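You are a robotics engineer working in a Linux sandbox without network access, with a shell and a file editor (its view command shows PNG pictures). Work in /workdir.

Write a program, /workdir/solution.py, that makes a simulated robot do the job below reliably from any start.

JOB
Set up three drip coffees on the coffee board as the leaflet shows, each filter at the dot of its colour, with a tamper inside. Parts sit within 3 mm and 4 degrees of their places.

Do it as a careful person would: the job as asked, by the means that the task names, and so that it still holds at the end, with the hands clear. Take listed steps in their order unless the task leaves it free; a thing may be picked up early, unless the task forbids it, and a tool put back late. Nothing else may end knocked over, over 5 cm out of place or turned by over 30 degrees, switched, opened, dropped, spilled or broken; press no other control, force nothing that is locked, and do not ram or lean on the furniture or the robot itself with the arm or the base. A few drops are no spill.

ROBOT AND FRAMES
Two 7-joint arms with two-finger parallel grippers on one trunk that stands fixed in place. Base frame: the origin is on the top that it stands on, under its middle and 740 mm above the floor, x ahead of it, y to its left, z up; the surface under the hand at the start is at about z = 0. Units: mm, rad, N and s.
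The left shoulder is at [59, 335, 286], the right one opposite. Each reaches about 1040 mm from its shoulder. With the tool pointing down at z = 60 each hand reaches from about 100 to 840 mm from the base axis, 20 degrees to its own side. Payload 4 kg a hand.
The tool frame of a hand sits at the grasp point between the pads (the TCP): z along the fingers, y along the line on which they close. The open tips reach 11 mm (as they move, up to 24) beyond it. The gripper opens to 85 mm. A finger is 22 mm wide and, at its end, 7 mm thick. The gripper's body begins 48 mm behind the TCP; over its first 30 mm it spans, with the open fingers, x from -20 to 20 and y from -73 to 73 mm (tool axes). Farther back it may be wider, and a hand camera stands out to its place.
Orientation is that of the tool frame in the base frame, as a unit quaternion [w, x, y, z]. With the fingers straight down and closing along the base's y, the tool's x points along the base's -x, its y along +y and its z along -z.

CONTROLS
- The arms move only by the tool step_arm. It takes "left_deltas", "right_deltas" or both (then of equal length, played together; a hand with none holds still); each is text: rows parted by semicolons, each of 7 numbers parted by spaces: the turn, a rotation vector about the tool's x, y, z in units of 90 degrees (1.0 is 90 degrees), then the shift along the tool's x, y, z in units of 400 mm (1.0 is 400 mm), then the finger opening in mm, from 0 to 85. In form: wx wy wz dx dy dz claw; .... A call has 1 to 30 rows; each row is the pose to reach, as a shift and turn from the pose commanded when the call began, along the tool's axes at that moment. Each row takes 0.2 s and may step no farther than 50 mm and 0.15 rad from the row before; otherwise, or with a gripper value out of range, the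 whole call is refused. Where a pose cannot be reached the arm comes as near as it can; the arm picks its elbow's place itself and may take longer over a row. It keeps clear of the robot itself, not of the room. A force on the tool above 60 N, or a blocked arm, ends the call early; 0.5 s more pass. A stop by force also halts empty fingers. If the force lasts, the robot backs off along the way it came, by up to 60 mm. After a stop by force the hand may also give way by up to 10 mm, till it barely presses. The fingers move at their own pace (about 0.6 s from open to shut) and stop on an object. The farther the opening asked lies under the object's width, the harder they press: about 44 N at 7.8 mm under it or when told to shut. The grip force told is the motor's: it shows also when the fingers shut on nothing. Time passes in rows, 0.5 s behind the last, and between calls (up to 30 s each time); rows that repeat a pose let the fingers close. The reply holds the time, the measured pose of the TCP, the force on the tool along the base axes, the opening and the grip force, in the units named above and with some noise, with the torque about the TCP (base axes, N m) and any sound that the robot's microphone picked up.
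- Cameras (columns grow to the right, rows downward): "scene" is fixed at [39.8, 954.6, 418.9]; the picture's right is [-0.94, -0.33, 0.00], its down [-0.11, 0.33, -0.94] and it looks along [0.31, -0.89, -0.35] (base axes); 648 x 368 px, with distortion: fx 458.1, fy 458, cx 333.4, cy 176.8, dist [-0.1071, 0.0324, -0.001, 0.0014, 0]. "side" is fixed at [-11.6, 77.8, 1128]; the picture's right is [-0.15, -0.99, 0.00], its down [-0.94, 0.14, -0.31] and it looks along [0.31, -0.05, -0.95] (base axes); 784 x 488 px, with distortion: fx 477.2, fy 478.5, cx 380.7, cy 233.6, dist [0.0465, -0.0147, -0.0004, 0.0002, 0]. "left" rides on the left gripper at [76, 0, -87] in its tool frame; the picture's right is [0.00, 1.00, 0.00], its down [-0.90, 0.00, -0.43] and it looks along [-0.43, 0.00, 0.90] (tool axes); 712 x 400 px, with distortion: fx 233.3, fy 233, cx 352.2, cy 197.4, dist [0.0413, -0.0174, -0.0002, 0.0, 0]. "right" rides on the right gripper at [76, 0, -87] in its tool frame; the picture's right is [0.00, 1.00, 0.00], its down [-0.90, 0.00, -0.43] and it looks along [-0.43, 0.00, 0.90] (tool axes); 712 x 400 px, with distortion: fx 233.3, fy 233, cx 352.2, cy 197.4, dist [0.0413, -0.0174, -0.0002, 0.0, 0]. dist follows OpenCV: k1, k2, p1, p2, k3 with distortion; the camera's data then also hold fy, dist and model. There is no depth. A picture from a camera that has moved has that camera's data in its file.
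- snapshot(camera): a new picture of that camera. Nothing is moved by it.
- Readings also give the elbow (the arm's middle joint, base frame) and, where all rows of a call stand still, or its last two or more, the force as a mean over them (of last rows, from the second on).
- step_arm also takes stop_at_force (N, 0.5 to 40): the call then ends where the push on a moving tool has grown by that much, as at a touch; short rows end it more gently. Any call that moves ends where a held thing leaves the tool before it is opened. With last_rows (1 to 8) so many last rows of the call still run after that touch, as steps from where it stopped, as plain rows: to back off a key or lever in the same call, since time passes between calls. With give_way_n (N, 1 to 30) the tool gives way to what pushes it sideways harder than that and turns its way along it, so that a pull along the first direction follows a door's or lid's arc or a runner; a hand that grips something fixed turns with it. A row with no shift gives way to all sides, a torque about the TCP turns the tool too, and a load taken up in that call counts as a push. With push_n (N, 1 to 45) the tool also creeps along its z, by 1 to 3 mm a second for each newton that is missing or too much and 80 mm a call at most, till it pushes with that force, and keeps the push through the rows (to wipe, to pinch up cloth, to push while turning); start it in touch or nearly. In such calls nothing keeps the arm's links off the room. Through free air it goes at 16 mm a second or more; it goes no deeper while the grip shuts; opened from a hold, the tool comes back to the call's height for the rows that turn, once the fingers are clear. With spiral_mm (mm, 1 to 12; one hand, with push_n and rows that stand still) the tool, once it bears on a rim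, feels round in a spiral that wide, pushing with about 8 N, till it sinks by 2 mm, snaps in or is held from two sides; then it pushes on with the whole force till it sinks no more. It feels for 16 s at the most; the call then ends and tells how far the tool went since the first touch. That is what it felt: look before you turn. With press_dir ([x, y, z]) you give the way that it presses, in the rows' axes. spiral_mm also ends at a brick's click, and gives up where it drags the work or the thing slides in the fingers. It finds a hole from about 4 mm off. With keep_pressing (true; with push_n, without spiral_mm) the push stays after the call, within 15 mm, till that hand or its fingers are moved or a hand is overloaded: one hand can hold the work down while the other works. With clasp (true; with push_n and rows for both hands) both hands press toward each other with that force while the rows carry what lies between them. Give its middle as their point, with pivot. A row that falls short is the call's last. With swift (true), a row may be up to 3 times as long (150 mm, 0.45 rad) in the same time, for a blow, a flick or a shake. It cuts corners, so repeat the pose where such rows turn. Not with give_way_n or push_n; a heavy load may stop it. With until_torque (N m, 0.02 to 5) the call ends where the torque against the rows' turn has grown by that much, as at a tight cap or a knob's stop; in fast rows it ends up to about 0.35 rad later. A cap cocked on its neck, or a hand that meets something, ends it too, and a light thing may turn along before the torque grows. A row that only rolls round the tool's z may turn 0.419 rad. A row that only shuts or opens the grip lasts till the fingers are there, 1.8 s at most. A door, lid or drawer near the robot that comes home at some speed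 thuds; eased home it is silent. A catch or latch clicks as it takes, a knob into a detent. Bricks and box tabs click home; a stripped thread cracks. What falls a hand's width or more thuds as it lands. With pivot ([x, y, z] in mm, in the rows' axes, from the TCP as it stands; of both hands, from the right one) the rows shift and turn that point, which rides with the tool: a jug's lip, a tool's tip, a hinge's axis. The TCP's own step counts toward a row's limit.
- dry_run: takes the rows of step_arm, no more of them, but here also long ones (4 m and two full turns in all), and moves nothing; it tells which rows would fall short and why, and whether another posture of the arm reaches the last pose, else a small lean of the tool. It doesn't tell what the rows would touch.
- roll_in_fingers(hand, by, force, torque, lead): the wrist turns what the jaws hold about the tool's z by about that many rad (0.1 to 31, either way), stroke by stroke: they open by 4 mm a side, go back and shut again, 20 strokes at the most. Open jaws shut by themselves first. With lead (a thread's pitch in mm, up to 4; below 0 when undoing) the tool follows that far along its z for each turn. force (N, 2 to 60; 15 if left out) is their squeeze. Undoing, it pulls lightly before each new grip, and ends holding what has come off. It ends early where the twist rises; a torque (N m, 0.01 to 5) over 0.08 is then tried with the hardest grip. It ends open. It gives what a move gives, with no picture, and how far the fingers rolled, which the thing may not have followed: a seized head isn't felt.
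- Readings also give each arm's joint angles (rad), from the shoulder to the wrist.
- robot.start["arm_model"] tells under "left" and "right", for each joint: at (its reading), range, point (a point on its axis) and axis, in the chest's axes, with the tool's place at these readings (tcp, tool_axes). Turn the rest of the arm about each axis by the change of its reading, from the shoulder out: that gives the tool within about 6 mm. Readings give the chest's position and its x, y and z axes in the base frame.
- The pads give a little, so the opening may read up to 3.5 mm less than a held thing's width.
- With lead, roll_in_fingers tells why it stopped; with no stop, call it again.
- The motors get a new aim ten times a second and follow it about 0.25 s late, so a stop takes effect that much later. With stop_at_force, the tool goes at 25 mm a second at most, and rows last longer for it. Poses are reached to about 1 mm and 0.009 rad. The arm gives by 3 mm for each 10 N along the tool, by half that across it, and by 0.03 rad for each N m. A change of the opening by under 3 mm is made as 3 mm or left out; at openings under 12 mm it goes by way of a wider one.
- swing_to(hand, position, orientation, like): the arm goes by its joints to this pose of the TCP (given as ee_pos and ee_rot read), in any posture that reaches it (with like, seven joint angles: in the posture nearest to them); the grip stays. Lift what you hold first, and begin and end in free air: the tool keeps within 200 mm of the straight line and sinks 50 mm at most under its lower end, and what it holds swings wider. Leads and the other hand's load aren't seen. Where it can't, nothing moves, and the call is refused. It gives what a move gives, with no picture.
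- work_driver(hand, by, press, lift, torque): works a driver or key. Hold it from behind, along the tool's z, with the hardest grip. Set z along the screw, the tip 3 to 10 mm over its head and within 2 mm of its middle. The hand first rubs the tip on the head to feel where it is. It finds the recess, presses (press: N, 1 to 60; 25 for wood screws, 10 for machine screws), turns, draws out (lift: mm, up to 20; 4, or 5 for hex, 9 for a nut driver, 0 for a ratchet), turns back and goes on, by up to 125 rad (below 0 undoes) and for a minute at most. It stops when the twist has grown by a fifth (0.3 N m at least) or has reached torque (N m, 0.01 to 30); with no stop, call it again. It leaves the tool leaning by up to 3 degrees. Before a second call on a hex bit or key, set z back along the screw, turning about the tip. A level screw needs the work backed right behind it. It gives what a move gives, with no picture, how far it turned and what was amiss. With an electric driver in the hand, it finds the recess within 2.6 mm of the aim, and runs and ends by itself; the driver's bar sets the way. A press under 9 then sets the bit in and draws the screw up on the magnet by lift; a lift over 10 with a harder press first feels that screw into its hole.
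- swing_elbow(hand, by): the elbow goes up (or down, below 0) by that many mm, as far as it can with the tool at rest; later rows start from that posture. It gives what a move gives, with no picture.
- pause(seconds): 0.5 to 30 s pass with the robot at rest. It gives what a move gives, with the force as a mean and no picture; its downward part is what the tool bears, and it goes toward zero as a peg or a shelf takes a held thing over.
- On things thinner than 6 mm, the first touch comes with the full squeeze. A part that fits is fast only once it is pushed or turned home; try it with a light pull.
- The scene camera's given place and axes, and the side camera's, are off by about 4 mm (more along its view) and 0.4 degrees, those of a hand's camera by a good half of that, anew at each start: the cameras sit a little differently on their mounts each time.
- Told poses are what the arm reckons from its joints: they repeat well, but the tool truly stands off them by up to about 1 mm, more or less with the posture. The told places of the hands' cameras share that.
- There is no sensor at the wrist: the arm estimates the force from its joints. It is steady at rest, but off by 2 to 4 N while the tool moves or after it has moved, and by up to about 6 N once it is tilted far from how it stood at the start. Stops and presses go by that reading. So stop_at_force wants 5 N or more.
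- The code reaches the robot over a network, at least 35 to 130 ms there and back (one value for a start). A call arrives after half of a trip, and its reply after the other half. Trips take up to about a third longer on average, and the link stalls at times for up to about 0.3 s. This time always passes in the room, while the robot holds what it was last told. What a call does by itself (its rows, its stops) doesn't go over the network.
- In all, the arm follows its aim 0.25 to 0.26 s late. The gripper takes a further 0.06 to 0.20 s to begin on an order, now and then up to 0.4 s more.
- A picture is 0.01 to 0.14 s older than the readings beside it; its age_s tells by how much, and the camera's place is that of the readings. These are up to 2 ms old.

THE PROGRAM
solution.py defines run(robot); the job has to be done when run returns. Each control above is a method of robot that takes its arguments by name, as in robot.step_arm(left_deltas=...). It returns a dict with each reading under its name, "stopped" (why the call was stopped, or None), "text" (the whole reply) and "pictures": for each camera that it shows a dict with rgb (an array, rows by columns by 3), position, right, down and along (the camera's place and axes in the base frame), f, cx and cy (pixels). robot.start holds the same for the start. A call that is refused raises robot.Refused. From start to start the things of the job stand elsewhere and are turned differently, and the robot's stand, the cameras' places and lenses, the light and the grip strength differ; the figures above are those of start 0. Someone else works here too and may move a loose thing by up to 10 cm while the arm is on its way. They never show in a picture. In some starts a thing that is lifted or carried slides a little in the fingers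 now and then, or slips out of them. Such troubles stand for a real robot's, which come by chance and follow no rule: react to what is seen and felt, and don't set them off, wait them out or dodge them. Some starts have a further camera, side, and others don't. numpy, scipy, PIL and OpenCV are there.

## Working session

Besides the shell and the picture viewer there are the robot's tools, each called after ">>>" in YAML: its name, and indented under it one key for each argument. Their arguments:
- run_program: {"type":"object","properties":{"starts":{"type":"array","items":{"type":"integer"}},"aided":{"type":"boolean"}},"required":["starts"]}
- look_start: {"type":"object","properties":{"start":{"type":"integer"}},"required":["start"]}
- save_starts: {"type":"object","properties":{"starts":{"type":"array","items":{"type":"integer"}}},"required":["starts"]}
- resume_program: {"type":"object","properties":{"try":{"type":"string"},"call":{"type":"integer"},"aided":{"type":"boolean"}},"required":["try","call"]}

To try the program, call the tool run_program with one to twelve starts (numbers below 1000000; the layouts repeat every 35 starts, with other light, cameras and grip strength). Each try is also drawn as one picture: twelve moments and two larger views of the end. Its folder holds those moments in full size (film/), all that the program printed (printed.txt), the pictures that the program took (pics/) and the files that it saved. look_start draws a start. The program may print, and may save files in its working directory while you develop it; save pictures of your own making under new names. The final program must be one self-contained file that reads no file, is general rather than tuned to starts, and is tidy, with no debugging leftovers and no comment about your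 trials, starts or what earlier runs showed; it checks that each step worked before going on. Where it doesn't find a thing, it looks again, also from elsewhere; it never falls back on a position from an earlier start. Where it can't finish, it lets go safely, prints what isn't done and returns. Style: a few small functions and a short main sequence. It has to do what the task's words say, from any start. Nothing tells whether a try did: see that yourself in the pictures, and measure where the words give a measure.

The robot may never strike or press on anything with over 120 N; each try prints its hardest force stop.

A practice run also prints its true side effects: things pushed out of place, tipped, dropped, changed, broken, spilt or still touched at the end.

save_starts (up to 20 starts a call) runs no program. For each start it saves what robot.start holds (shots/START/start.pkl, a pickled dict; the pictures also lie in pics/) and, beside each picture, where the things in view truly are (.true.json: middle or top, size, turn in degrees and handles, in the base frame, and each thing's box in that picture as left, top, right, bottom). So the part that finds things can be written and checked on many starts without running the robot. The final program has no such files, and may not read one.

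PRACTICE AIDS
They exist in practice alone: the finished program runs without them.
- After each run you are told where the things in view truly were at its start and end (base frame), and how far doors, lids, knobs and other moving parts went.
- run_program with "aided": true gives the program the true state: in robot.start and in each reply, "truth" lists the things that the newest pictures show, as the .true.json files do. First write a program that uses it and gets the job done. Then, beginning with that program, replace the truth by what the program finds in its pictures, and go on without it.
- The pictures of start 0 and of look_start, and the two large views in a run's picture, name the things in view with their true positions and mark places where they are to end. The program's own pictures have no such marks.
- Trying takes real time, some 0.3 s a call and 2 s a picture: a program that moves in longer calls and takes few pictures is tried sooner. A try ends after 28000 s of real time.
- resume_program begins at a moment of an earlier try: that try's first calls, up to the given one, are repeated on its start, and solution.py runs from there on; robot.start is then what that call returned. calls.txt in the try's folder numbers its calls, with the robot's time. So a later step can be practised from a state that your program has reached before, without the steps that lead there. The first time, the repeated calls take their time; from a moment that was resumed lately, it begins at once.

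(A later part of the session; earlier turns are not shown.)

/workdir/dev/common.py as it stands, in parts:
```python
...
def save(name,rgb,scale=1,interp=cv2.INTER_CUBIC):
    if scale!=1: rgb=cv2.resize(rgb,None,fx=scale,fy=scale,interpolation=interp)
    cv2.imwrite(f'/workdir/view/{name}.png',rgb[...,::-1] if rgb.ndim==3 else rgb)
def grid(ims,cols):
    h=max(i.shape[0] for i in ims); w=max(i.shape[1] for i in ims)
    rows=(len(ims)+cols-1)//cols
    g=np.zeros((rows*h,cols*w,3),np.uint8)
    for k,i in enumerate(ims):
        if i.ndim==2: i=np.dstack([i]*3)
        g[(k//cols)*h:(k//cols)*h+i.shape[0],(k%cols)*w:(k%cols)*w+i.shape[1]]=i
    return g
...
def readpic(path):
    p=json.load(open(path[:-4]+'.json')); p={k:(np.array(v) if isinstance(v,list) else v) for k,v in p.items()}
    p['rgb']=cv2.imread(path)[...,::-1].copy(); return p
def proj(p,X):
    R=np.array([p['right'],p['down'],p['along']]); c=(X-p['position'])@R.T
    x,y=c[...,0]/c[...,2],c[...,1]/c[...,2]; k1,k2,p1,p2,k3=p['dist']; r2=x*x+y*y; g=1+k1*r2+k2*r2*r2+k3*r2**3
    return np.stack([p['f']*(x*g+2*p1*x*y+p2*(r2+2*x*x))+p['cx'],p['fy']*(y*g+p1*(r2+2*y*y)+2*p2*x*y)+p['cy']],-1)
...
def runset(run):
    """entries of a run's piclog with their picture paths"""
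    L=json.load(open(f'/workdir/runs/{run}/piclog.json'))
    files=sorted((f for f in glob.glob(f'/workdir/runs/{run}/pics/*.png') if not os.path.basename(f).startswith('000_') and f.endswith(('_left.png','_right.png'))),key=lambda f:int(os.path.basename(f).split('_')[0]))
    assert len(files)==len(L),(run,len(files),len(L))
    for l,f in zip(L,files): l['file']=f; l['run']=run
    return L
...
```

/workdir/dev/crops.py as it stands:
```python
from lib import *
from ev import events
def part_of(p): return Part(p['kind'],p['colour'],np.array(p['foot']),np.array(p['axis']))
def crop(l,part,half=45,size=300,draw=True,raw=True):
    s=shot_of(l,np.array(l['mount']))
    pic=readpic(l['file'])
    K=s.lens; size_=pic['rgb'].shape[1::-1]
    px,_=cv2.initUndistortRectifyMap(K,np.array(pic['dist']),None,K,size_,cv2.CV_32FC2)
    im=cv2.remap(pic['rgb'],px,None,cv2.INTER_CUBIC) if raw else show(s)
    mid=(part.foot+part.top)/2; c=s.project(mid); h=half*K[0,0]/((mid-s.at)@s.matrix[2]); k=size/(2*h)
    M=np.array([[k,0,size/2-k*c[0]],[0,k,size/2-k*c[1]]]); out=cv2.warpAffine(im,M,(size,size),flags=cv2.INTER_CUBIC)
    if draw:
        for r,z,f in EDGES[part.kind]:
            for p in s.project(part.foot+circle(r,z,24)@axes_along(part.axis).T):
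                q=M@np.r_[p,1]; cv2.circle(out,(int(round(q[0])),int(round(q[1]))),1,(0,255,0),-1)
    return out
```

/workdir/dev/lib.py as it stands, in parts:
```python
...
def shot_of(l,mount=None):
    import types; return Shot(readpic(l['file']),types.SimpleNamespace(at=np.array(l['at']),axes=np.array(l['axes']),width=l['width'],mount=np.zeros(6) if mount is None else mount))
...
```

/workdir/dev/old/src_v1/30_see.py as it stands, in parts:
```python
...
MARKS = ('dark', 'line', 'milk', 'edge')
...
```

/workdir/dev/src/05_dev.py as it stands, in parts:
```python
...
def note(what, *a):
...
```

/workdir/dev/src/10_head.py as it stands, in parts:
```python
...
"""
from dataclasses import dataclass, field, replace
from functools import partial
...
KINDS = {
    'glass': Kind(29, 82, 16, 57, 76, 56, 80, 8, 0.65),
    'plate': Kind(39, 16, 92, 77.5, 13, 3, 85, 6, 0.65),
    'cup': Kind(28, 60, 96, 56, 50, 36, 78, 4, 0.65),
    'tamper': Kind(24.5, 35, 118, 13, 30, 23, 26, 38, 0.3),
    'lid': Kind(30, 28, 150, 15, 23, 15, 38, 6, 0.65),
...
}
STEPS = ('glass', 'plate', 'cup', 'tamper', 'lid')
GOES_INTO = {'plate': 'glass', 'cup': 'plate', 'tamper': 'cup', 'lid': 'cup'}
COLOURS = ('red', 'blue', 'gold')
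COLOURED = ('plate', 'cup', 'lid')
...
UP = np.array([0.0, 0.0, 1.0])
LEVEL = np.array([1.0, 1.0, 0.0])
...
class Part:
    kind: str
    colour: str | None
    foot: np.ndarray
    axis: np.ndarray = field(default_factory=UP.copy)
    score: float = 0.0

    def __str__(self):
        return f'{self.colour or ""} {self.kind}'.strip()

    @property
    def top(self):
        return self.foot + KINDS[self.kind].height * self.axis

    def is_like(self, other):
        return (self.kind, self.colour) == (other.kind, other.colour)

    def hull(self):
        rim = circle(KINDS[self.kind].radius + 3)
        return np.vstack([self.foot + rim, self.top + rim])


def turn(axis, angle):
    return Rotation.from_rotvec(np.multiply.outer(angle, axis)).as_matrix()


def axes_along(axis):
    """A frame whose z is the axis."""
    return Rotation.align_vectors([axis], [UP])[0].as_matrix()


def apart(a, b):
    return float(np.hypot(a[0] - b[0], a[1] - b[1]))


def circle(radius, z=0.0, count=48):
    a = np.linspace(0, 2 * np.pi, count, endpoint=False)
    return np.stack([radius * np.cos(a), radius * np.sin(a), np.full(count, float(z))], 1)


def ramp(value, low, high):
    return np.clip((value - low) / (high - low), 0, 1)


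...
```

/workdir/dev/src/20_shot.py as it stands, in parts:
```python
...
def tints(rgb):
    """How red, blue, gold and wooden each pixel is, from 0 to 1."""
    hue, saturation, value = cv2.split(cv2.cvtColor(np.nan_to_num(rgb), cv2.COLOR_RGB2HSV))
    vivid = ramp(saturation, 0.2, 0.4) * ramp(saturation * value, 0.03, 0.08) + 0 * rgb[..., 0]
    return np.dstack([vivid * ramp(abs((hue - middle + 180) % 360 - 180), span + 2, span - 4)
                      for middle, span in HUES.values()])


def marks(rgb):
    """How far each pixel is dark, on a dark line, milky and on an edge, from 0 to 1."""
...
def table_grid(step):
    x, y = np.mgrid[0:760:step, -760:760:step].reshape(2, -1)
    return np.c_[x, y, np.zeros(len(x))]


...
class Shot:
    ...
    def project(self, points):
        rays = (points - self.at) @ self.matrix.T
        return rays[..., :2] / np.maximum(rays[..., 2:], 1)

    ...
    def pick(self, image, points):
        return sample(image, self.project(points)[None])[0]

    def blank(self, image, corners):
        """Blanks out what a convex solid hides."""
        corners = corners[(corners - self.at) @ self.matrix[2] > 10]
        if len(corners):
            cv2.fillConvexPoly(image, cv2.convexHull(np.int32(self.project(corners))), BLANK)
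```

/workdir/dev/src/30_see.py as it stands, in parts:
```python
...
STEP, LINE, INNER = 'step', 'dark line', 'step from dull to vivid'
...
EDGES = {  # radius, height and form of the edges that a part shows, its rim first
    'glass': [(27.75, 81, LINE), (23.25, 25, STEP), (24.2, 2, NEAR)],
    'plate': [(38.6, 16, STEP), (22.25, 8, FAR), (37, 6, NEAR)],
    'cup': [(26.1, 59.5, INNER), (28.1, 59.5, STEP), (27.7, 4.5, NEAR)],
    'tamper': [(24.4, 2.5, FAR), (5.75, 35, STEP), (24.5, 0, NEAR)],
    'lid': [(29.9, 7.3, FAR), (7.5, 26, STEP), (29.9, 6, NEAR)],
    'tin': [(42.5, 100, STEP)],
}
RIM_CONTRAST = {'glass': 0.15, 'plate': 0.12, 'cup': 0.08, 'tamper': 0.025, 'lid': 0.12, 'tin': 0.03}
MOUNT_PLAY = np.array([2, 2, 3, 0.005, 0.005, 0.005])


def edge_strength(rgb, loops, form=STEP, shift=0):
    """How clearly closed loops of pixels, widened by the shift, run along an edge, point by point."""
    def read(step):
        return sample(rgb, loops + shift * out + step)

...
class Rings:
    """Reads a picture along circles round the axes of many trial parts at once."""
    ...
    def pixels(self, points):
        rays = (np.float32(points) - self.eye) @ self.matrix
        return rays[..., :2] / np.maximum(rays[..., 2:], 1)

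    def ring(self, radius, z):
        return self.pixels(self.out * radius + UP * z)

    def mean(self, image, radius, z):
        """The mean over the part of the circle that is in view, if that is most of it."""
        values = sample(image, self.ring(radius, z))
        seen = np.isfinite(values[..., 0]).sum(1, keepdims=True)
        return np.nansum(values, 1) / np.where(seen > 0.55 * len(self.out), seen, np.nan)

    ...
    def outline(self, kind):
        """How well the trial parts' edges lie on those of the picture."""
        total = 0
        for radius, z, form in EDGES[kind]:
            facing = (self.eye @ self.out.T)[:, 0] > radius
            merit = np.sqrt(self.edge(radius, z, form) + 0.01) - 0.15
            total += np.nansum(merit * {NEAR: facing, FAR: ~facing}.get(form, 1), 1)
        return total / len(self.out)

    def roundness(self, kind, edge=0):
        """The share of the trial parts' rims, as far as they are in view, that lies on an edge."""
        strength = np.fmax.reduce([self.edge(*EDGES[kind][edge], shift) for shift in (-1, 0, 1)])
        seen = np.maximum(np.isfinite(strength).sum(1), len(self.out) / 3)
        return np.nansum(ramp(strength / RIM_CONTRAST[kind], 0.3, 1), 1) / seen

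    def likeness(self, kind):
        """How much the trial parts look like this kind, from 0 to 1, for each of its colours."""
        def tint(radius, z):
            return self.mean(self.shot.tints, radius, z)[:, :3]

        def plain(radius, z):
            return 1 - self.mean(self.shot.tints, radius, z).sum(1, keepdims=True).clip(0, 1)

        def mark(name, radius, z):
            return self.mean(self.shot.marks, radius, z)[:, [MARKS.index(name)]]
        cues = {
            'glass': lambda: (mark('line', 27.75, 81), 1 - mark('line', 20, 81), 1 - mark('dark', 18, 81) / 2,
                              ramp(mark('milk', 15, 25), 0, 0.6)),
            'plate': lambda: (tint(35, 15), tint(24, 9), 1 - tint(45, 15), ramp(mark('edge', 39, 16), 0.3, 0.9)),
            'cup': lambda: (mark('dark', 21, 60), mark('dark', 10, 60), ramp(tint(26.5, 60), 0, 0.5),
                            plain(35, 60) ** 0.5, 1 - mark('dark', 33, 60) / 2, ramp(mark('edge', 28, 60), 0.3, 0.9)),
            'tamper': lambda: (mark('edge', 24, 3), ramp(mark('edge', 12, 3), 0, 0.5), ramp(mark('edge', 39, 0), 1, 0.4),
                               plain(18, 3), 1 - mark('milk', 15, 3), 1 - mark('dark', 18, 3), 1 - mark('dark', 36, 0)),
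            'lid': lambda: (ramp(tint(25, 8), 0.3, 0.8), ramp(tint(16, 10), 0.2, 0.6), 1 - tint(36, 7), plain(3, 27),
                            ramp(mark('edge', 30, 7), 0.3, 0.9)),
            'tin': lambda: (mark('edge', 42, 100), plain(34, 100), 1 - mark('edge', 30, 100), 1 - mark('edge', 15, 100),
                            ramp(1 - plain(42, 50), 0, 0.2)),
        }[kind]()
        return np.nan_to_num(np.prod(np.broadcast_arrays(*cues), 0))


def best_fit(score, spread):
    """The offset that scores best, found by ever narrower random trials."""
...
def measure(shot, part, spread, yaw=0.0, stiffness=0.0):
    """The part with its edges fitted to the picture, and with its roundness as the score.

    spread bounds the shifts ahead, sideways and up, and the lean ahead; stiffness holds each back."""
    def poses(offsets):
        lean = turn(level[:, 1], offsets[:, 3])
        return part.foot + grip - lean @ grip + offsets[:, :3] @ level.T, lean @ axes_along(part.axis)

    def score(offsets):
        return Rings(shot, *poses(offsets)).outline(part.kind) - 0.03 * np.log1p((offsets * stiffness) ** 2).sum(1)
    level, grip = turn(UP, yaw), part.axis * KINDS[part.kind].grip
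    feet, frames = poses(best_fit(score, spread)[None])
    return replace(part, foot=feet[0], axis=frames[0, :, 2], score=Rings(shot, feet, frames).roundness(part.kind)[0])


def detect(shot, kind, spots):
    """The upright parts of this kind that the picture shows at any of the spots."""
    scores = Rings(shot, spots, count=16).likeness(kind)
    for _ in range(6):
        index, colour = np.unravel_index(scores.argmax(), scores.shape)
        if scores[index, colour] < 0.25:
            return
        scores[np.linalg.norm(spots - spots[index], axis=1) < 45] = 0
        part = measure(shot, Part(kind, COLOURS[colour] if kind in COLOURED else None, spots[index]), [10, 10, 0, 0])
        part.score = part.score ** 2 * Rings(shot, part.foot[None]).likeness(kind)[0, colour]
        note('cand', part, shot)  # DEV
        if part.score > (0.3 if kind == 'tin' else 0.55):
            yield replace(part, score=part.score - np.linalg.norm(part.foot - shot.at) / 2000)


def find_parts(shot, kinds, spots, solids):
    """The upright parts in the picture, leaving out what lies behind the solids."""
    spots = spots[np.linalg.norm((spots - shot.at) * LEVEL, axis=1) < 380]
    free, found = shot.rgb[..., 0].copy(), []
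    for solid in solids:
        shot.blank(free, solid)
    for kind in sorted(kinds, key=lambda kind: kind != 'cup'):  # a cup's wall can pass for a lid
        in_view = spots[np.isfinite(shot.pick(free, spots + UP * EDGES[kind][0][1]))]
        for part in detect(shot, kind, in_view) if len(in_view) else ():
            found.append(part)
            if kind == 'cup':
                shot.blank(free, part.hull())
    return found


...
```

View /workdir/view/c.png

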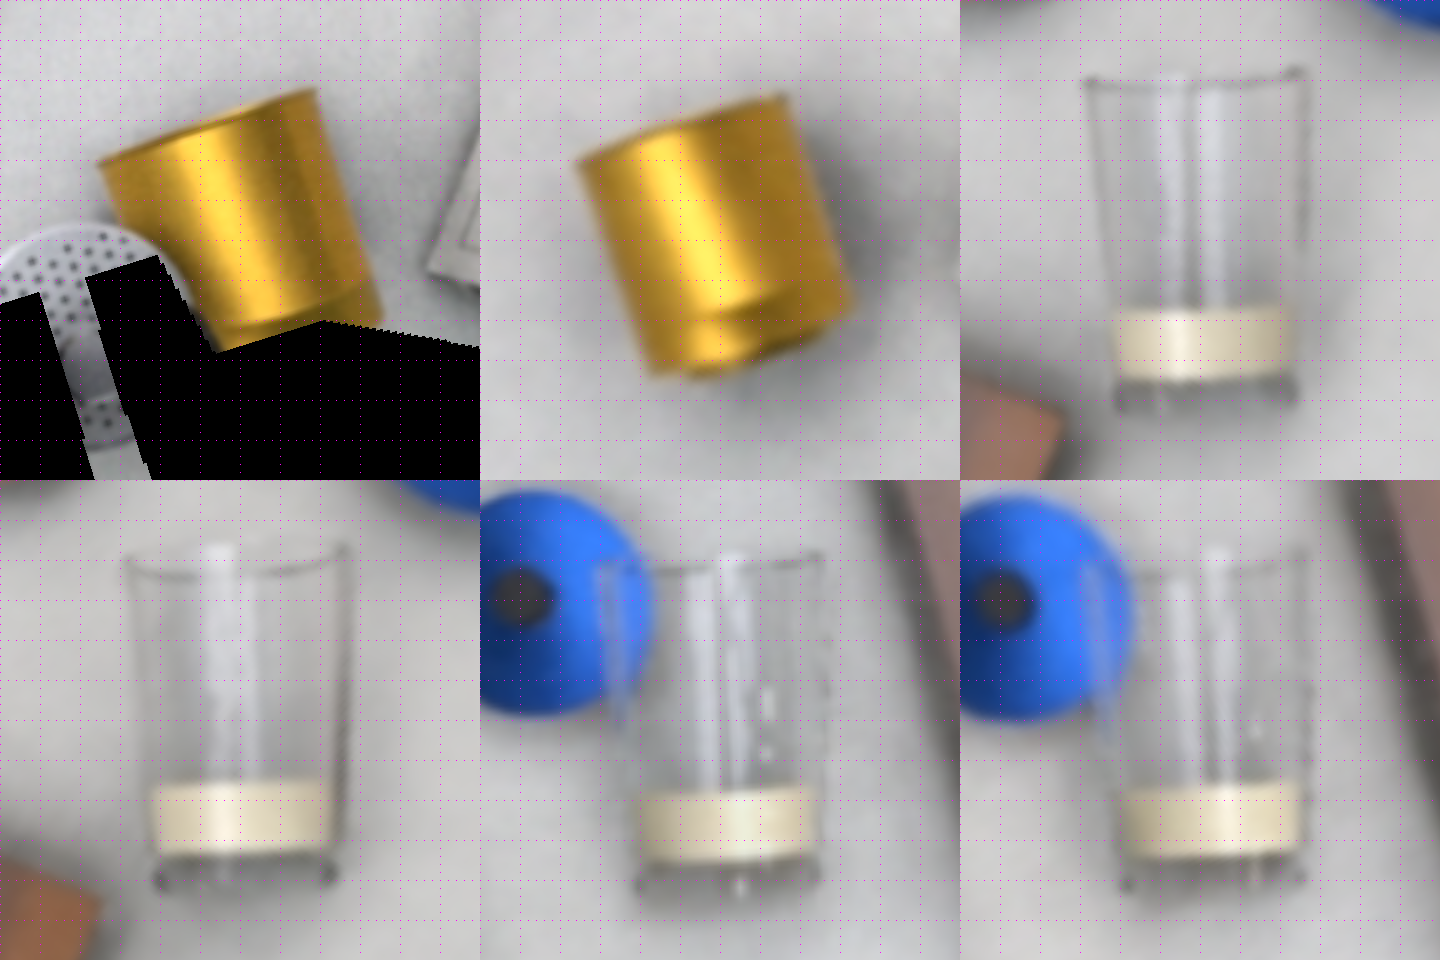

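```bash
cd /workdir/runs; grep -v -E '^  (far|held  |over|dots [0-9]|NO DOTS)' 018_start18/printed.txt | cut -c1-200 | sed -n '3,60p'
```

```text
t110.0 plan glass [289 369 0] ('left', '[232.60 0.17 77.15 0.52 0.21]') 1.1
  near glass score 0.82 err [0.2 -0.8 0.0] tilt 0
  grip glass score 1.00 err [0.1 -1.2 0.0] tilt 0 w 56.4 in tool [-15.2 -1.0 75.9]
  held SLID [2.2 -0.3 4.9] lean 0.7 score 0.95 err [1.4 -0.4 -0.4] tilt 1 tool tilt 0.22
  seated glass [0.4 0.6 -0.0]
  check glass score 1.00 err [0.8 -0.6 0.0] tilt 0 off [-0.4 0.2]
t154.8 plan glass [167 274 0] ('left', '[121.78 -0.48 77.37 2.62 -0.59]') 2.48
the glass is not where it was; trying again
  t173.4 NEW glass [168 273 0] 0.36 err [1.4 -0.7 0.0]
t173.4 plan glass [168 273 0] ('left', '[123.25 -0.49 77.37 2.62 -0.59]') 2.49
the glass is not where it was; trying again
  t190.8 NEW glass [168 274 0] 0.36 err [1.5 -0.4 0.0]
t190.8 plan glass [168 274 0] ('left', '[123.13 -0.48 77.37 2.62 -0.59]') 2.49
the glass is not where it was; trying again
  t208.3 NEW glass [168 274 0] 0.39 err [1.4 -0.5 0.0]
t208.3 plan glass [168 274 0] ('left', '[123.14 -0.49 77.37 2.62 -0.59]') 2.49
the glass is not where it was; trying again
  t225.7 NEW glass [169 273 0] 0.39 err [1.5 -0.6 0.0]
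t225.7 plan glass [169 273 0] ('left', '[123.28 -0.49 77.37 2.62 -0.59]') 2.49
the glass is not where it was; trying again
  t243.2 NEW glass [169 274 0] 0.41 err [1.6 -0.5 0.0]
t243.2 plan glass [169 274 0] ('left', '[123.33 -0.48 77.37 2.62 -0.59]') 2.49
the glass is not where it was; trying again
  t260.8 NEW glass [168 273 0] 0.38 err [1.1 -0.8 0.0]
t260.8 plan glass [168 273 0] ('left', '[123.00 -0.49 77.37 2.62 -0.59]') 2.49
the glass is not where it was; trying again
  t278.3 NEW glass [168 273 0] 0.34 err [1.4 -0.7 0.0]
t278.3 plan glass [168 273 0] ('left', '[123.17 -0.49 77.37 2.62 -0.59]') 2.49
the glass is not where it was; trying again
  t295.6 NEW glass [168 273 0] 0.36 err [1.1 -1.0 0.0]
t295.6 plan glass [168 273 0] ('left', '[123.14 -0.49 77.37 2.62 -0.59]') 2.49
the glass is not where it was; trying again
t318.6 plan glass [535 376 0] ('left', '[477.59 0.10 75.71 0.26 0.00]') 1.22
  near glass score 0.84 err [0.9 -0.0 0.0] tilt 0
  grip glass score 1.00 err [1.4 0.1 0.0] tilt 0 w 56.8 in tool [-0.6 0.6 76.0]
  seated glass [0.6 -0.0 -0.0]
  t354.0 NEW glass [168 273 0] 0.37 err [1.3 -0.9 0.0]
  t359.8 NEW glass [347 100 24] 0.51 err [2.2 0.5 8.0]
t359.8 plan glass [347 100 24] ('left', '[367.74 -0.67 99.71 0.26 0.00]') 1.0
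the glass is not where it was; trying again
  t386.0 NEW glass [348 101 24] 0.54 err [3.2 0.6 8.0]
t386.0 plan glass [348 101 24] ('left', '[368.44 -0.67 99.71 0.26 0.00]') 1.01
the glass is not where it was; trying again
  t411.6 NEW glass [348 101 24] 0.54 err [3.4 0.6 8.0]
t411.6 plan glass [348 101 24] ('left', '[368.62 -0.67 99.71 0.26 0.00]') 1.01
the glass is not where it was; trying again
  t437.0 NEW glass [348 101 24] 0.49 err [3.5 0.7 8.0]
t437.0 plan glass [348 101 24] ('left', '[368.63 -0.67 99.71 0.26 0.00]') 1.01
  t449.4 DRIFT left [-0.20 0.59 -1.32 1.86 0.62 1.20 2.22]
the glass is not where it was; trying again
  t473.6 NEW glass [348 101 24] 0.54 err [3.5 0.7 8.0]
t473.6 plan glass [348 101 24] ('left', '[368.62 -0.67 99.71 0.26 0.00]') 1.01
the glass is not where it was; trying again
  t498.8 NEW glass [348 101 24] 0.49 err [3.2 0.7 8.0]
t498.8 plan glass [348 101 24] ('left', '[368.44 -0.67 99.71 0.26 0.00]') 1.01
the glass is not where it was; trying again
  t513.2 DRIFT left [-0.28 0.45 -1.39 1.63 0.44 1.44 2.32]
  t533.2 NEW glass [348 100 24] 0.54 err [3.1 0.4 8.0]
```

```bash
cd /workdir/dev; python3 - <<'E'
def sub(p, pairs):
    s=open(p).read()
    for a,b in pairs:
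        assert s.count(a)==1,(p,a,s.count(a))
        s=s.replace(a,b)
    open(p,'w').write(s)

sub('src/10_head.py',[
("from dataclasses import","from collections import Counter\nfrom dataclasses import"),
("STEPS = (","""LYING = {  # as it lies on its side: the lean of its axis and the height of its foot
    'glass': (np.radians(86), 23.5),
    'cup': (np.radians(88), 28.0),
}
STEPS = ("""),
("""    score: float = 0.0

    def __str__(self):
        return f'{self.colour or ""} {self.kind}'.strip()
""","""    score: float = 0.0
    lying: bool = False  # it has fallen over and has not been stood up since

    def __str__(self):
        return f'{self.colour or ""} {self.kind}'.strip()

    @property
    def look(self):
        return 'lying ' * self.lying + self.kind

    @property
    def grip(self):
        \"\"\"The point of its axis at which it is gripped.\"\"\"
        kind = KINDS[self.kind]
        return self.foot + (kind.height - 30 if self.lying else kind.grip) * self.axis

    @property
    def middle(self):
        return (self.foot + self.top) / 2
"""),
("""        rim = circle(KINDS[self.kind].radius + 3)
        return np.vstack([self.foot + rim, self.top + rim])
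""","""        rim = circle(KINDS[self.kind].radius + 3) @ axes_along(self.axis).T
        return np.vstack([self.foot + rim, self.top + rim])

    def box(self):
        kind = KINDS[self.kind]
        return self.middle, axes_along(self.axis), np.array([kind.radius, kind.radius, kind.height / 2])
"""),
])

sub('src/30_see.py',[
("""    'tin': [(42.5, 100, STEP)],
}
RIM_CONTRAST = {'glass': 0.15, 'plate': 0.12, 'cup': 0.08, 'tamper': 0.025, 'lid': 0.12, 'tin': 0.03}
""","""    'tin': [(42.5, 100, STEP)],
    'lying glass': [((22.6, 23.25), (9, 24), STEP), (23.25, 25, STEP), (22.6, 8, STEP), (23.5, 0, STEP),
                    ((25.3, 28.5), (30, 80), STEP), (27.75, 81, LINE)],
    'lying cup': [((26.5, 28), (14, 58), STEP), (28.1, 59.5, STEP), (26.1, 59.5, INNER), (27.7, 4.5, STEP), (20, 0, STEP)],
}
RIM_CONTRAST = {'glass': 0.15, 'plate': 0.12, 'cup': 0.08, 'tamper': 0.025, 'lid': 0.12, 'tin': 0.03,
                'lying glass': 0.06, 'lying cup': 0.12}
"""),
("""        return self.pixels(self.out * radius + UP * z)
""","""        \"\"\"The pixels of a circle; given two radii and heights, of the flanks of the cone between them.\"\"\"
        if np.isscalar(z):
            return self.pixels(self.out * radius + UP * z)
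        side, share = np.cross(UP, self.eye), np.arcsin(self.out[:, 1:2]) / np.pi + 0.5
        side = side / np.linalg.norm(side, axis=2, keepdims=True) * np.sign(self.out[:, :1])
        return self.pixels(side * np.interp(share, (0, 1), radius) + UP * np.interp(share, (0, 1), z))
"""),
("""            facing = (self.eye @ self.out.T)[:, 0] > radius
""","""            facing = (self.eye @ self.out.T)[:, 0] > np.mean(radius)
"""),
("""                            ramp(1 - plain(42, 50), 0, 0.2)),
""","""                            ramp(1 - plain(42, 50), 0, 0.2)),
            'lying glass': lambda: (ramp(mark('milk', (17, 17), (12, 21)), 0.2, 0.7), 1 - mark('milk', (29, 29), (8, 25))),
            'lying cup': lambda: (ramp(tint((22, 22), (10, 40)), 0.3, 0.9), 1 - tint((34, 34), (5, 55))),
"""),
("""    spread bounds the shifts ahead, sideways and up, and the lean ahead; stiffness holds each back.\"\"\"
    def poses(offsets):
        lean = turn(level[:, 1], offsets[:, 3])
        return part.foot + grip - lean @ grip + offsets[:, :3] @ level.T, lean @ axes_along(part.axis)

    def score(offsets):
        return Rings(shot, *poses(offsets)).outline(part.kind) - 0.03 * np.log1p((offsets * stiffness) ** 2).sum(1)
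    level, grip = turn(UP, yaw), part.axis * KINDS[part.kind].grip
    feet, frames = poses(best_fit(score, spread)[None])
    return replace(part, foot=feet[0], axis=frames[0, :, 2], score=Rings(shot, feet, frames).roundness(part.kind)[0])
""","""    spread bounds the shifts ahead, sideways and up, the lean ahead and the turn; stiffness holds each back.\"\"\"
    def poses(offsets):
        spin = Rotation.from_rotvec(offsets[:, 3:] @ level.T[1:]).as_matrix()
        return part.grip + spin @ (part.foot - part.grip) + offsets[:, :3] @ level.T, spin @ axes_along(part.axis)

    def score(offsets):
        return Rings(shot, *poses(offsets)).outline(part.look) - 0.03 * np.log1p((offsets * stiffness) ** 2).sum(1)
    level = turn(UP, yaw)
    feet, frames = poses(best_fit(score, spread)[None])
    return replace(part, foot=feet[0], axis=frames[0, :, 2], score=Rings(shot, feet, frames).roundness(part.look)[0])


def locate(shot, part, reach):
    \"\"\"Measures a part that rests on something level, within reach of where it is thought to be.\"\"\"
    return measure(shot, part, [reach, reach, 0, 0, reach / 30 * part.lying])


def rings_of(shot, part):
    return Rings(shot, part.foot[None], axes_along(part.axis))


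def certainty(shot, part):
    \"\"\"How surely the picture shows this measured part, from 0 to 1.\"\"\"
    return part.score ** 2 * rings_of(shot, part).likeness(part.look)[0, COLOURS.index(part.colour) if part.colour else 0]
"""),
("""        part = measure(shot, Part(kind, COLOURS[colour] if kind in COLOURED else None, spots[index]), [10, 10, 0, 0])
        part.score = part.score ** 2 * Rings(shot, part.foot[None]).likeness(kind)[0, colour]
""","""        part = locate(shot, Part(kind, COLOURS[colour] if kind in COLOURED else None, spots[index]), 10)
        part.score = certainty(shot, part)
"""),
("""def find_parts(shot, kinds, spots, solids):
    \"\"\"The upright parts in the picture, leaving out what lies behind the solids.\"\"\"
    spots = spots[np.linalg.norm((spots - shot.at) * LEVEL, axis=1) < 380]
    free, found = shot.rgb[..., 0].copy(), []
    for solid in solids:
        shot.blank(free, solid)
    for kind in sorted(kinds, key=lambda kind: kind != 'cup'):  # a cup's wall can pass for a lid
        in_view = spots[np.isfinite(shot.pick(free, spots + UP * EDGES[kind][0][1]))]
        for part in detect(shot, kind, in_view) if len(in_view) else ():
            found.append(part)
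            if kind == 'cup':
                shot.blank(free, part.hull())
    return found
""","""def in_view(shot, spots, height, solids):
    \"\"\"The spots over which the picture shows a point at this height, near enough and clear of the solids.\"\"\"
    free = shot.rgb[..., 0].copy()
    for solid in solids:
        shot.blank(free, solid)
    spots = spots[np.linalg.norm((spots - shot.at) * LEVEL, axis=1) < 380]
    return spots[np.isfinite(shot.pick(free, spots + UP * height))]


def find_parts(shot, kinds, spots, solids):
    \"\"\"The upright parts in the picture, leaving out what lies behind the solids.\"\"\"
    found = []
    for kind in sorted(kinds, key=lambda kind: kind != 'cup'):  # a cup's wall can pass for a lid
        shown = in_view(shot, spots, EDGES[kind][0][1], solids + [part.hull() for part in found if part.kind == 'cup'])
        found += detect(shot, kind, shown) if len(shown) else ()
    return found


def find_lying(shot, like, spots, solids):
    \"\"\"A part like this one that lies on its side clear of the solids; None if the picture shows none.\"\"\"
    def trial(spot, heading):
        axis = turn(UP, heading) @ [np.sin(lean), 0, np.cos(lean)]
        return locate(shot, Part(like.kind, like.colour, spot + UP * height - core * axis, axis, lying=True), 12)
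    lean, height = LYING[like.kind]
    mask, core, size = (shot.tints[..., [COLOURS.index(like.colour)]], 31, 23) if like.colour else \\
                       (shot.marks[..., [MARKS.index('milk')]], 16.5, 9)
    spots = in_view(shot, spots, height, solids)
    scores = np.nan_to_num(Rings(shot, spots).mean(mask, size, height)[:, 0]) if len(spots) else np.zeros(1)
    for _ in range(3):
        if scores.max() < 0.5:
            break
        near = np.linalg.norm(spots - spots[scores.argmax()], axis=1) < 45
        spot = spots[near & (scores > 0.9 * scores.max())].mean(0)
        scores[near] = 0
        fits = [trial(spot, heading) for heading in np.radians(np.arange(0, 360, 30))]
        part = max(fits, key=lambda fit: rings_of(shot, fit).outline(fit.look)[0])
        note('lying', part, shot, fits)  # DEV
        if certainty(shot, part) > 0.5:
            return part
    return None
"""),
])
E
cat > t_ly3.py <<'E'
from crops import *
import sys,lib,time
from multiprocessing import Pool
def work(a):
    run,l,t=a; cv2.setNumThreads(1)
    s=shot_of(l,np.array(l['mount'])); kind=[k for k in STEPS if k in t['name']][0]; col=t['name'].split()[0]
    like=Part(kind,col if col in COLOURS else None,np.zeros(3)); c=np.array(t['centre'],float)
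    g=table_grid(4); g=g[np.linalg.norm(g[:,:2]-c[:2],axis=1)<70]
    got=[]; lib.note=lambda w,p,s,f: got.append((p,f)); t0=time.time()
    r=find_lying(s,like,g,[]); v=s.at-c
    if not got: return f"{run} {l['i']} {l['tag']} v {v.round()} none",None
    p,f=min(got,key=lambda x:apart(x[0].middle,c)); o=[rings_of(s,q).outline(q.look)[0] for q in f]
    flip=max([x for x,q in zip(o,f) if q.axis@p.axis<0.7])
    im=crop(l,p,60,200,False); mid=p.middle; cc=s.project(mid); k=200/(2*60*s.lens[0,0]/((mid-s.at)@s.matrix[2])); R=rings_of(s,p)
    for r_,z,_ in EDGES[p.look]:
        for q in R.ring(r_,z)[0][::2]: cv2.circle(im,tuple(np.int32((q-cc)*k+100)),0,(0,255,0),-1)
    return f"{run} {l['i']} {l['tag']} v {v.round()} err {(p.middle-c).round(1)[:2]} head {np.degrees(np.arctan2(p.axis[1],p.axis[0])):.0f} out {max(o):.2f} next {flip:.2f} round {p.score:.2f} cert {certainty(s,p):.2f} {time.time()-t0:.1f}s",im
if __name__=='__main__':
    J=[]
    for run in sys.argv[2:]:
        L=runset(run); C=[]
        for i,l in enumerate(L):
            l['i']=i
            for t in l['truth']:
                if t.get('tilt',0)>30 and any(k in t['name'] for k in LYING):
                    pic=readpic(l['file']); c=np.array(t['centre']); uv=proj(pic,c); v=pic['position']-c
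                    if 60<uv[0]<650 and 20<uv[1]<250 and np.hypot(*v[:2])<370: C.append((run,l,t))
        J+=C[::max(1,len(C)//int(sys.argv[1]))][:int(sys.argv[1])]
    R=Pool(2).map(work,J)
    for s,_ in R: print(s)
    save('c',grid([im for _,im in R if im is not None],7))
E
export OMP_NUM_THREADS=1 OPENBLAS_NUM_THREADS=1; python3 t_ly3.py 7 011_start10 011_start17 018_start12 018_start11
```

```text
multiprocessing.pool.RemoteTraceback: 
"""
Traceback (most recent call last):
  File "/workdir/dev/t_ly3.py", line 10, in work
    r=find_lying(s,like,g,[]); v=s.at-c
  File "SRC", line 463, in find_lying
    scores = np.nan_to_num(Rings(shot, spots).mean(mask, size, height)[:, 0]) if len(spots) else np.zeros(1)
                           ~~~~~~~~~~~~~~~~~~~~~~~^^^^^^^^^^^^^^^^^^^^
  File "SRC", line 332, in mean
    seen = np.isfinite(values[..., 0]).sum(1, keepdims=True)
numpy.exceptions.AxisError: axis 1 is out of bounds for array of dimension 1
"""

The above exception was the direct cause of the following exception:

Traceback (most recent call last):
  File "/workdir/dev/t_ly3.py", line 29, in <module>
    R=Pool(2).map(work,J)
numpy.exceptions.AxisError: axis 1 is out of bounds for array of dimension 1
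```

View /workdir/view/c.png

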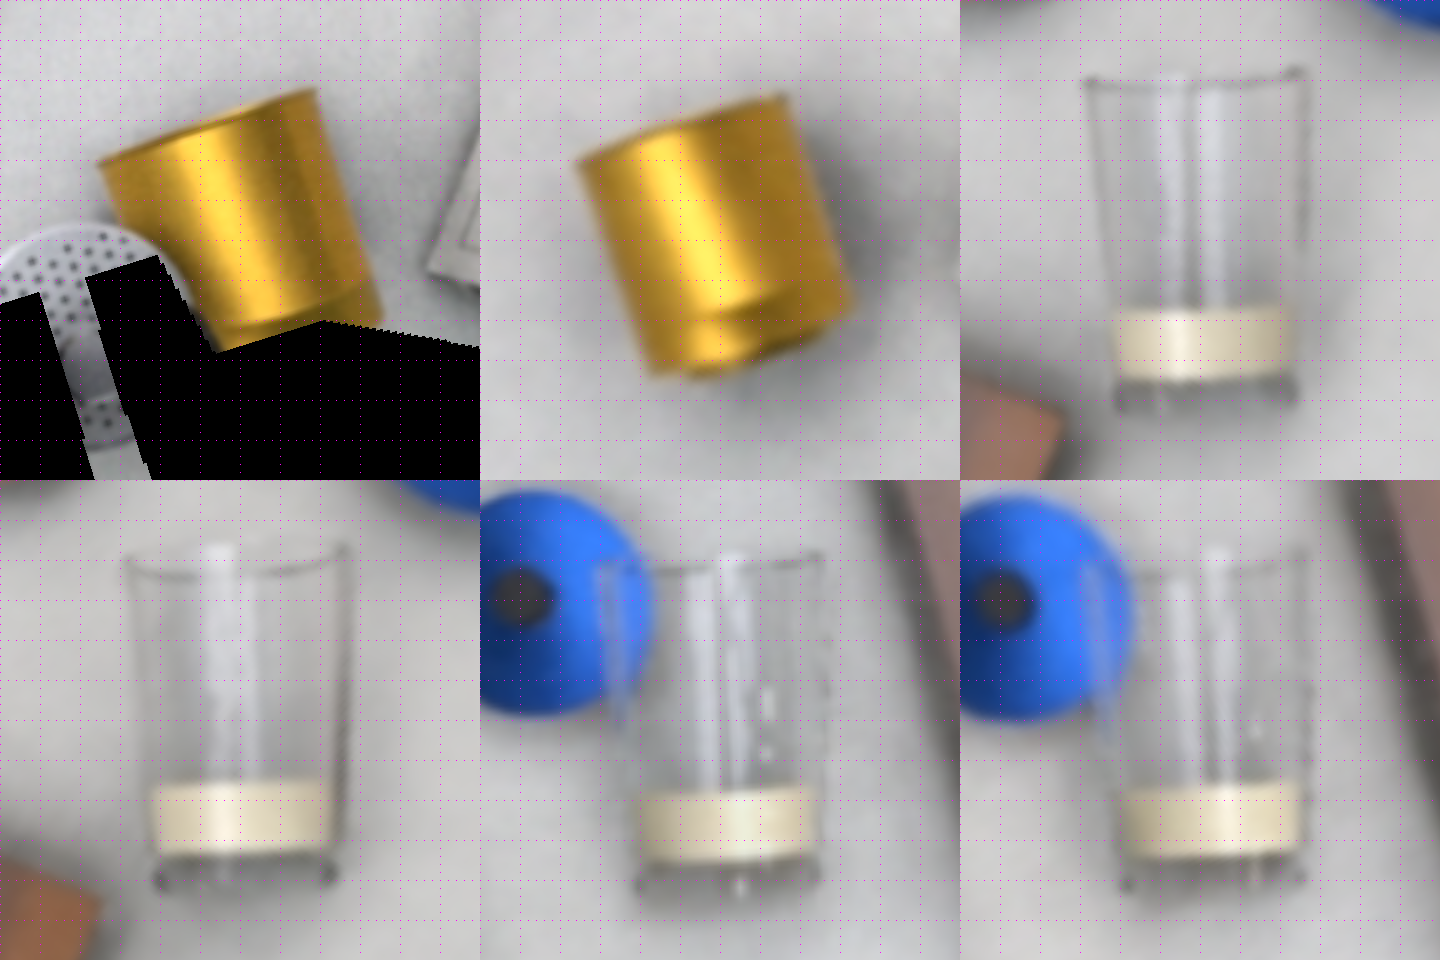

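```bash
cd /workdir/dev; cat > sub.py <<'E'
def sub(p, pairs):
    p='/workdir/dev/src/'+p
    s=open(p).read()
    for a,b in pairs:
        assert s.count(a)==1,(p,a,s.count(a))
        s=s.replace(a,b)
    open(p,'w').write(s)
def between(p,a,b,new):
    p='/workdir/dev/src/'+p
    s=open(p).read(); i=s.index(a); j=s.index(b,i) if b else len(s)
    open(p,'w').write(s[:i]+new+s[j:])
E
python3 - <<'E'
from sub import *
sub('30_see.py',[
("""    mask, core, size = (shot.tints[..., [COLOURS.index(like.colour)]], 31, 23) if like.colour else \\
                       (shot.marks[..., [MARKS.index('milk')]], 16.5, 9)
    spots = in_view(shot, spots, height, solids)
    scores = np.nan_to_num(Rings(shot, spots).mean(mask, size, height)[:, 0]) if len(spots) else np.zeros(1)
""","""    image, layer, core, size = (shot.tints, COLOURS.index(like.colour), 31, 23) if like.colour else \\
                               (shot.marks, MARKS.index('milk'), 16.5, 9)
    spots = in_view(shot, spots, height, solids)
    scores = np.nan_to_num(Rings(shot, spots).mean(image, size, height)[:, layer]) if len(spots) else np.zeros(1)
""")])
E
export OMP_NUM_THREADS=1 OPENBLAS_NUM_THREADS=1; python3 t_ly3.py 7 011_start10 011_start17 018_start12 018_start11
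```

```text
011_start10 31 look v [-72. 108. 374.] err [ 1.3 -1.6] head -104 out 1.13 next 0.72 round 0.94 cert 0.88 1.1s
011_start10 77 view v [-121.  156.  196.] err [ 2.8 -2. ] head -101 out 1.16 next 0.82 round 0.93 cert 0.87 1.1s
011_start10 97 check v [-162.   55.  268.] err [2.1 4. ] head -108 out 0.87 next 0.81 round 0.92 cert 0.84 1.1s
011_start10 109 check v [-161.   54.  268.] err [ 0.7 -1.9] head -108 out 0.82 next 0.75 round 0.92 cert 0.84 1.0s
011_start10 121 check v [-161.   54.  268.] err [2.2 3.7] head -108 out 0.85 next 0.80 round 0.92 cert 0.84 1.1s
011_start10 133 check v [-161.   54.  268.] err [ 1.4 -2.2] head -110 out 0.84 next 0.73 round 0.92 cert 0.84 1.1s
011_start10 145 check v [-162.   54.  268.] err [ 1.9 -2.4] head -111 out 0.81 next 0.70 round 0.92 cert 0.84 1.0s
011_start17 43 look v [ -23. -114.  379.] err [1.  1.8] head 121 out 1.02 next 0.53 round 0.92 cert 0.85 1.0s
011_start17 44 look v [  89. -125.  379.] err [0.2 0.4] head 121 out 0.95 next 0.76 round 0.87 cert 0.75 1.0s
011_start17 45 look v [ 69.   2. 379.] err [ 1.5 -1. ] head 120 out 0.77 next 0.39 round 0.83 cert 0.69 1.0s
011_start17 46 look v [-364.   26.  394.] err [2.  0.2] head 121 out 0.91 next 0.35 round 0.76 cert 0.58 1.0s
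011_start17 47 look v [-125.   17.  379.] err [ 1.1 -0.3] head 119 out 0.54 next 0.34 round 0.85 cert 0.72 1.0s
011_start17 49 look v [ -45. -211.  379.] err [0.7 0.6] head 121 out 0.96 next 0.61 round 0.82 cert 0.68 1.0s
011_start17 61 look v [-20.  40. 378.] err [ 0.9 -1. ] head 118 out 0.50 next 0.35 round 0.82 cert 0.67 1.1s
018_start12 31 look v [-33. -60. 382.] err [1.5 0.9] head 115 out 1.28 next 0.58 round 0.94 cert 0.89 1.0s
018_start12 61 look v [  -6. -233.  384.] err [0.2 4. ] head 117 out 1.50 next 0.94 round 0.94 cert 0.88 1.0s
018_start12 95 check v [-117. -115.  267.] err [1.6 1.3] head 116 out 1.14 next 0.48 round 0.93 cert 0.86 1.0s
018_start12 125 far v [-138. -136.  286.] none
018_start12 138 near v [-138. -135.  280.] none
018_start12 151 grip v [-138. -136.  255.] err [-31.2  -5.7] head -159 out 0.54 next 0.50 round 0.53 cert 0.00 1.0s
018_start12 164 view v [ -81. -119.  278.] err [1.2 4.2] head 117 out 0.93 next 0.57 round 0.81 cert 0.64 1.1s
018_start11 84 look v [-39. -60. 381.] err [ 0.3 -0.9] head 131 out 1.05 next 0.95 round 0.92 cert 0.84 1.1s
018_start11 91 look v [-104.  208.  380.] err [-1.   1.1] head -48 out 1.59 next 1.39 round 0.92 cert 0.84 1.1s
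018_start11 98 look v [-103.  -16.  379.] err [-0.7  0.3] head -49 out 1.33 next 1.03 round 0.92 cert 0.84 1.1s
018_start11 115 far v [ -84. -168.  258.] err [-0.7 -0.2] head 132 out 1.23 next 0.81 round 0.92 cert 0.84 1.1s
018_start11 124 view v [  36. -109.  306.] err [-0.1 -0.5] head 131 out 1.20 next 0.88 round 0.92 cert 0.84 1.1s
018_start11 129 view v [-198.  171.  281.] err [-0.7  2.1] head -53 out 1.37 next 1.35 round 0.92 cert 0.68 1.1s
018_start11 138 far v [-203. -184.  282.] err [-1.4 -1.2] head 126 out 1.15 next 0.93 round 0.92 cert 0.84 1.1s
```

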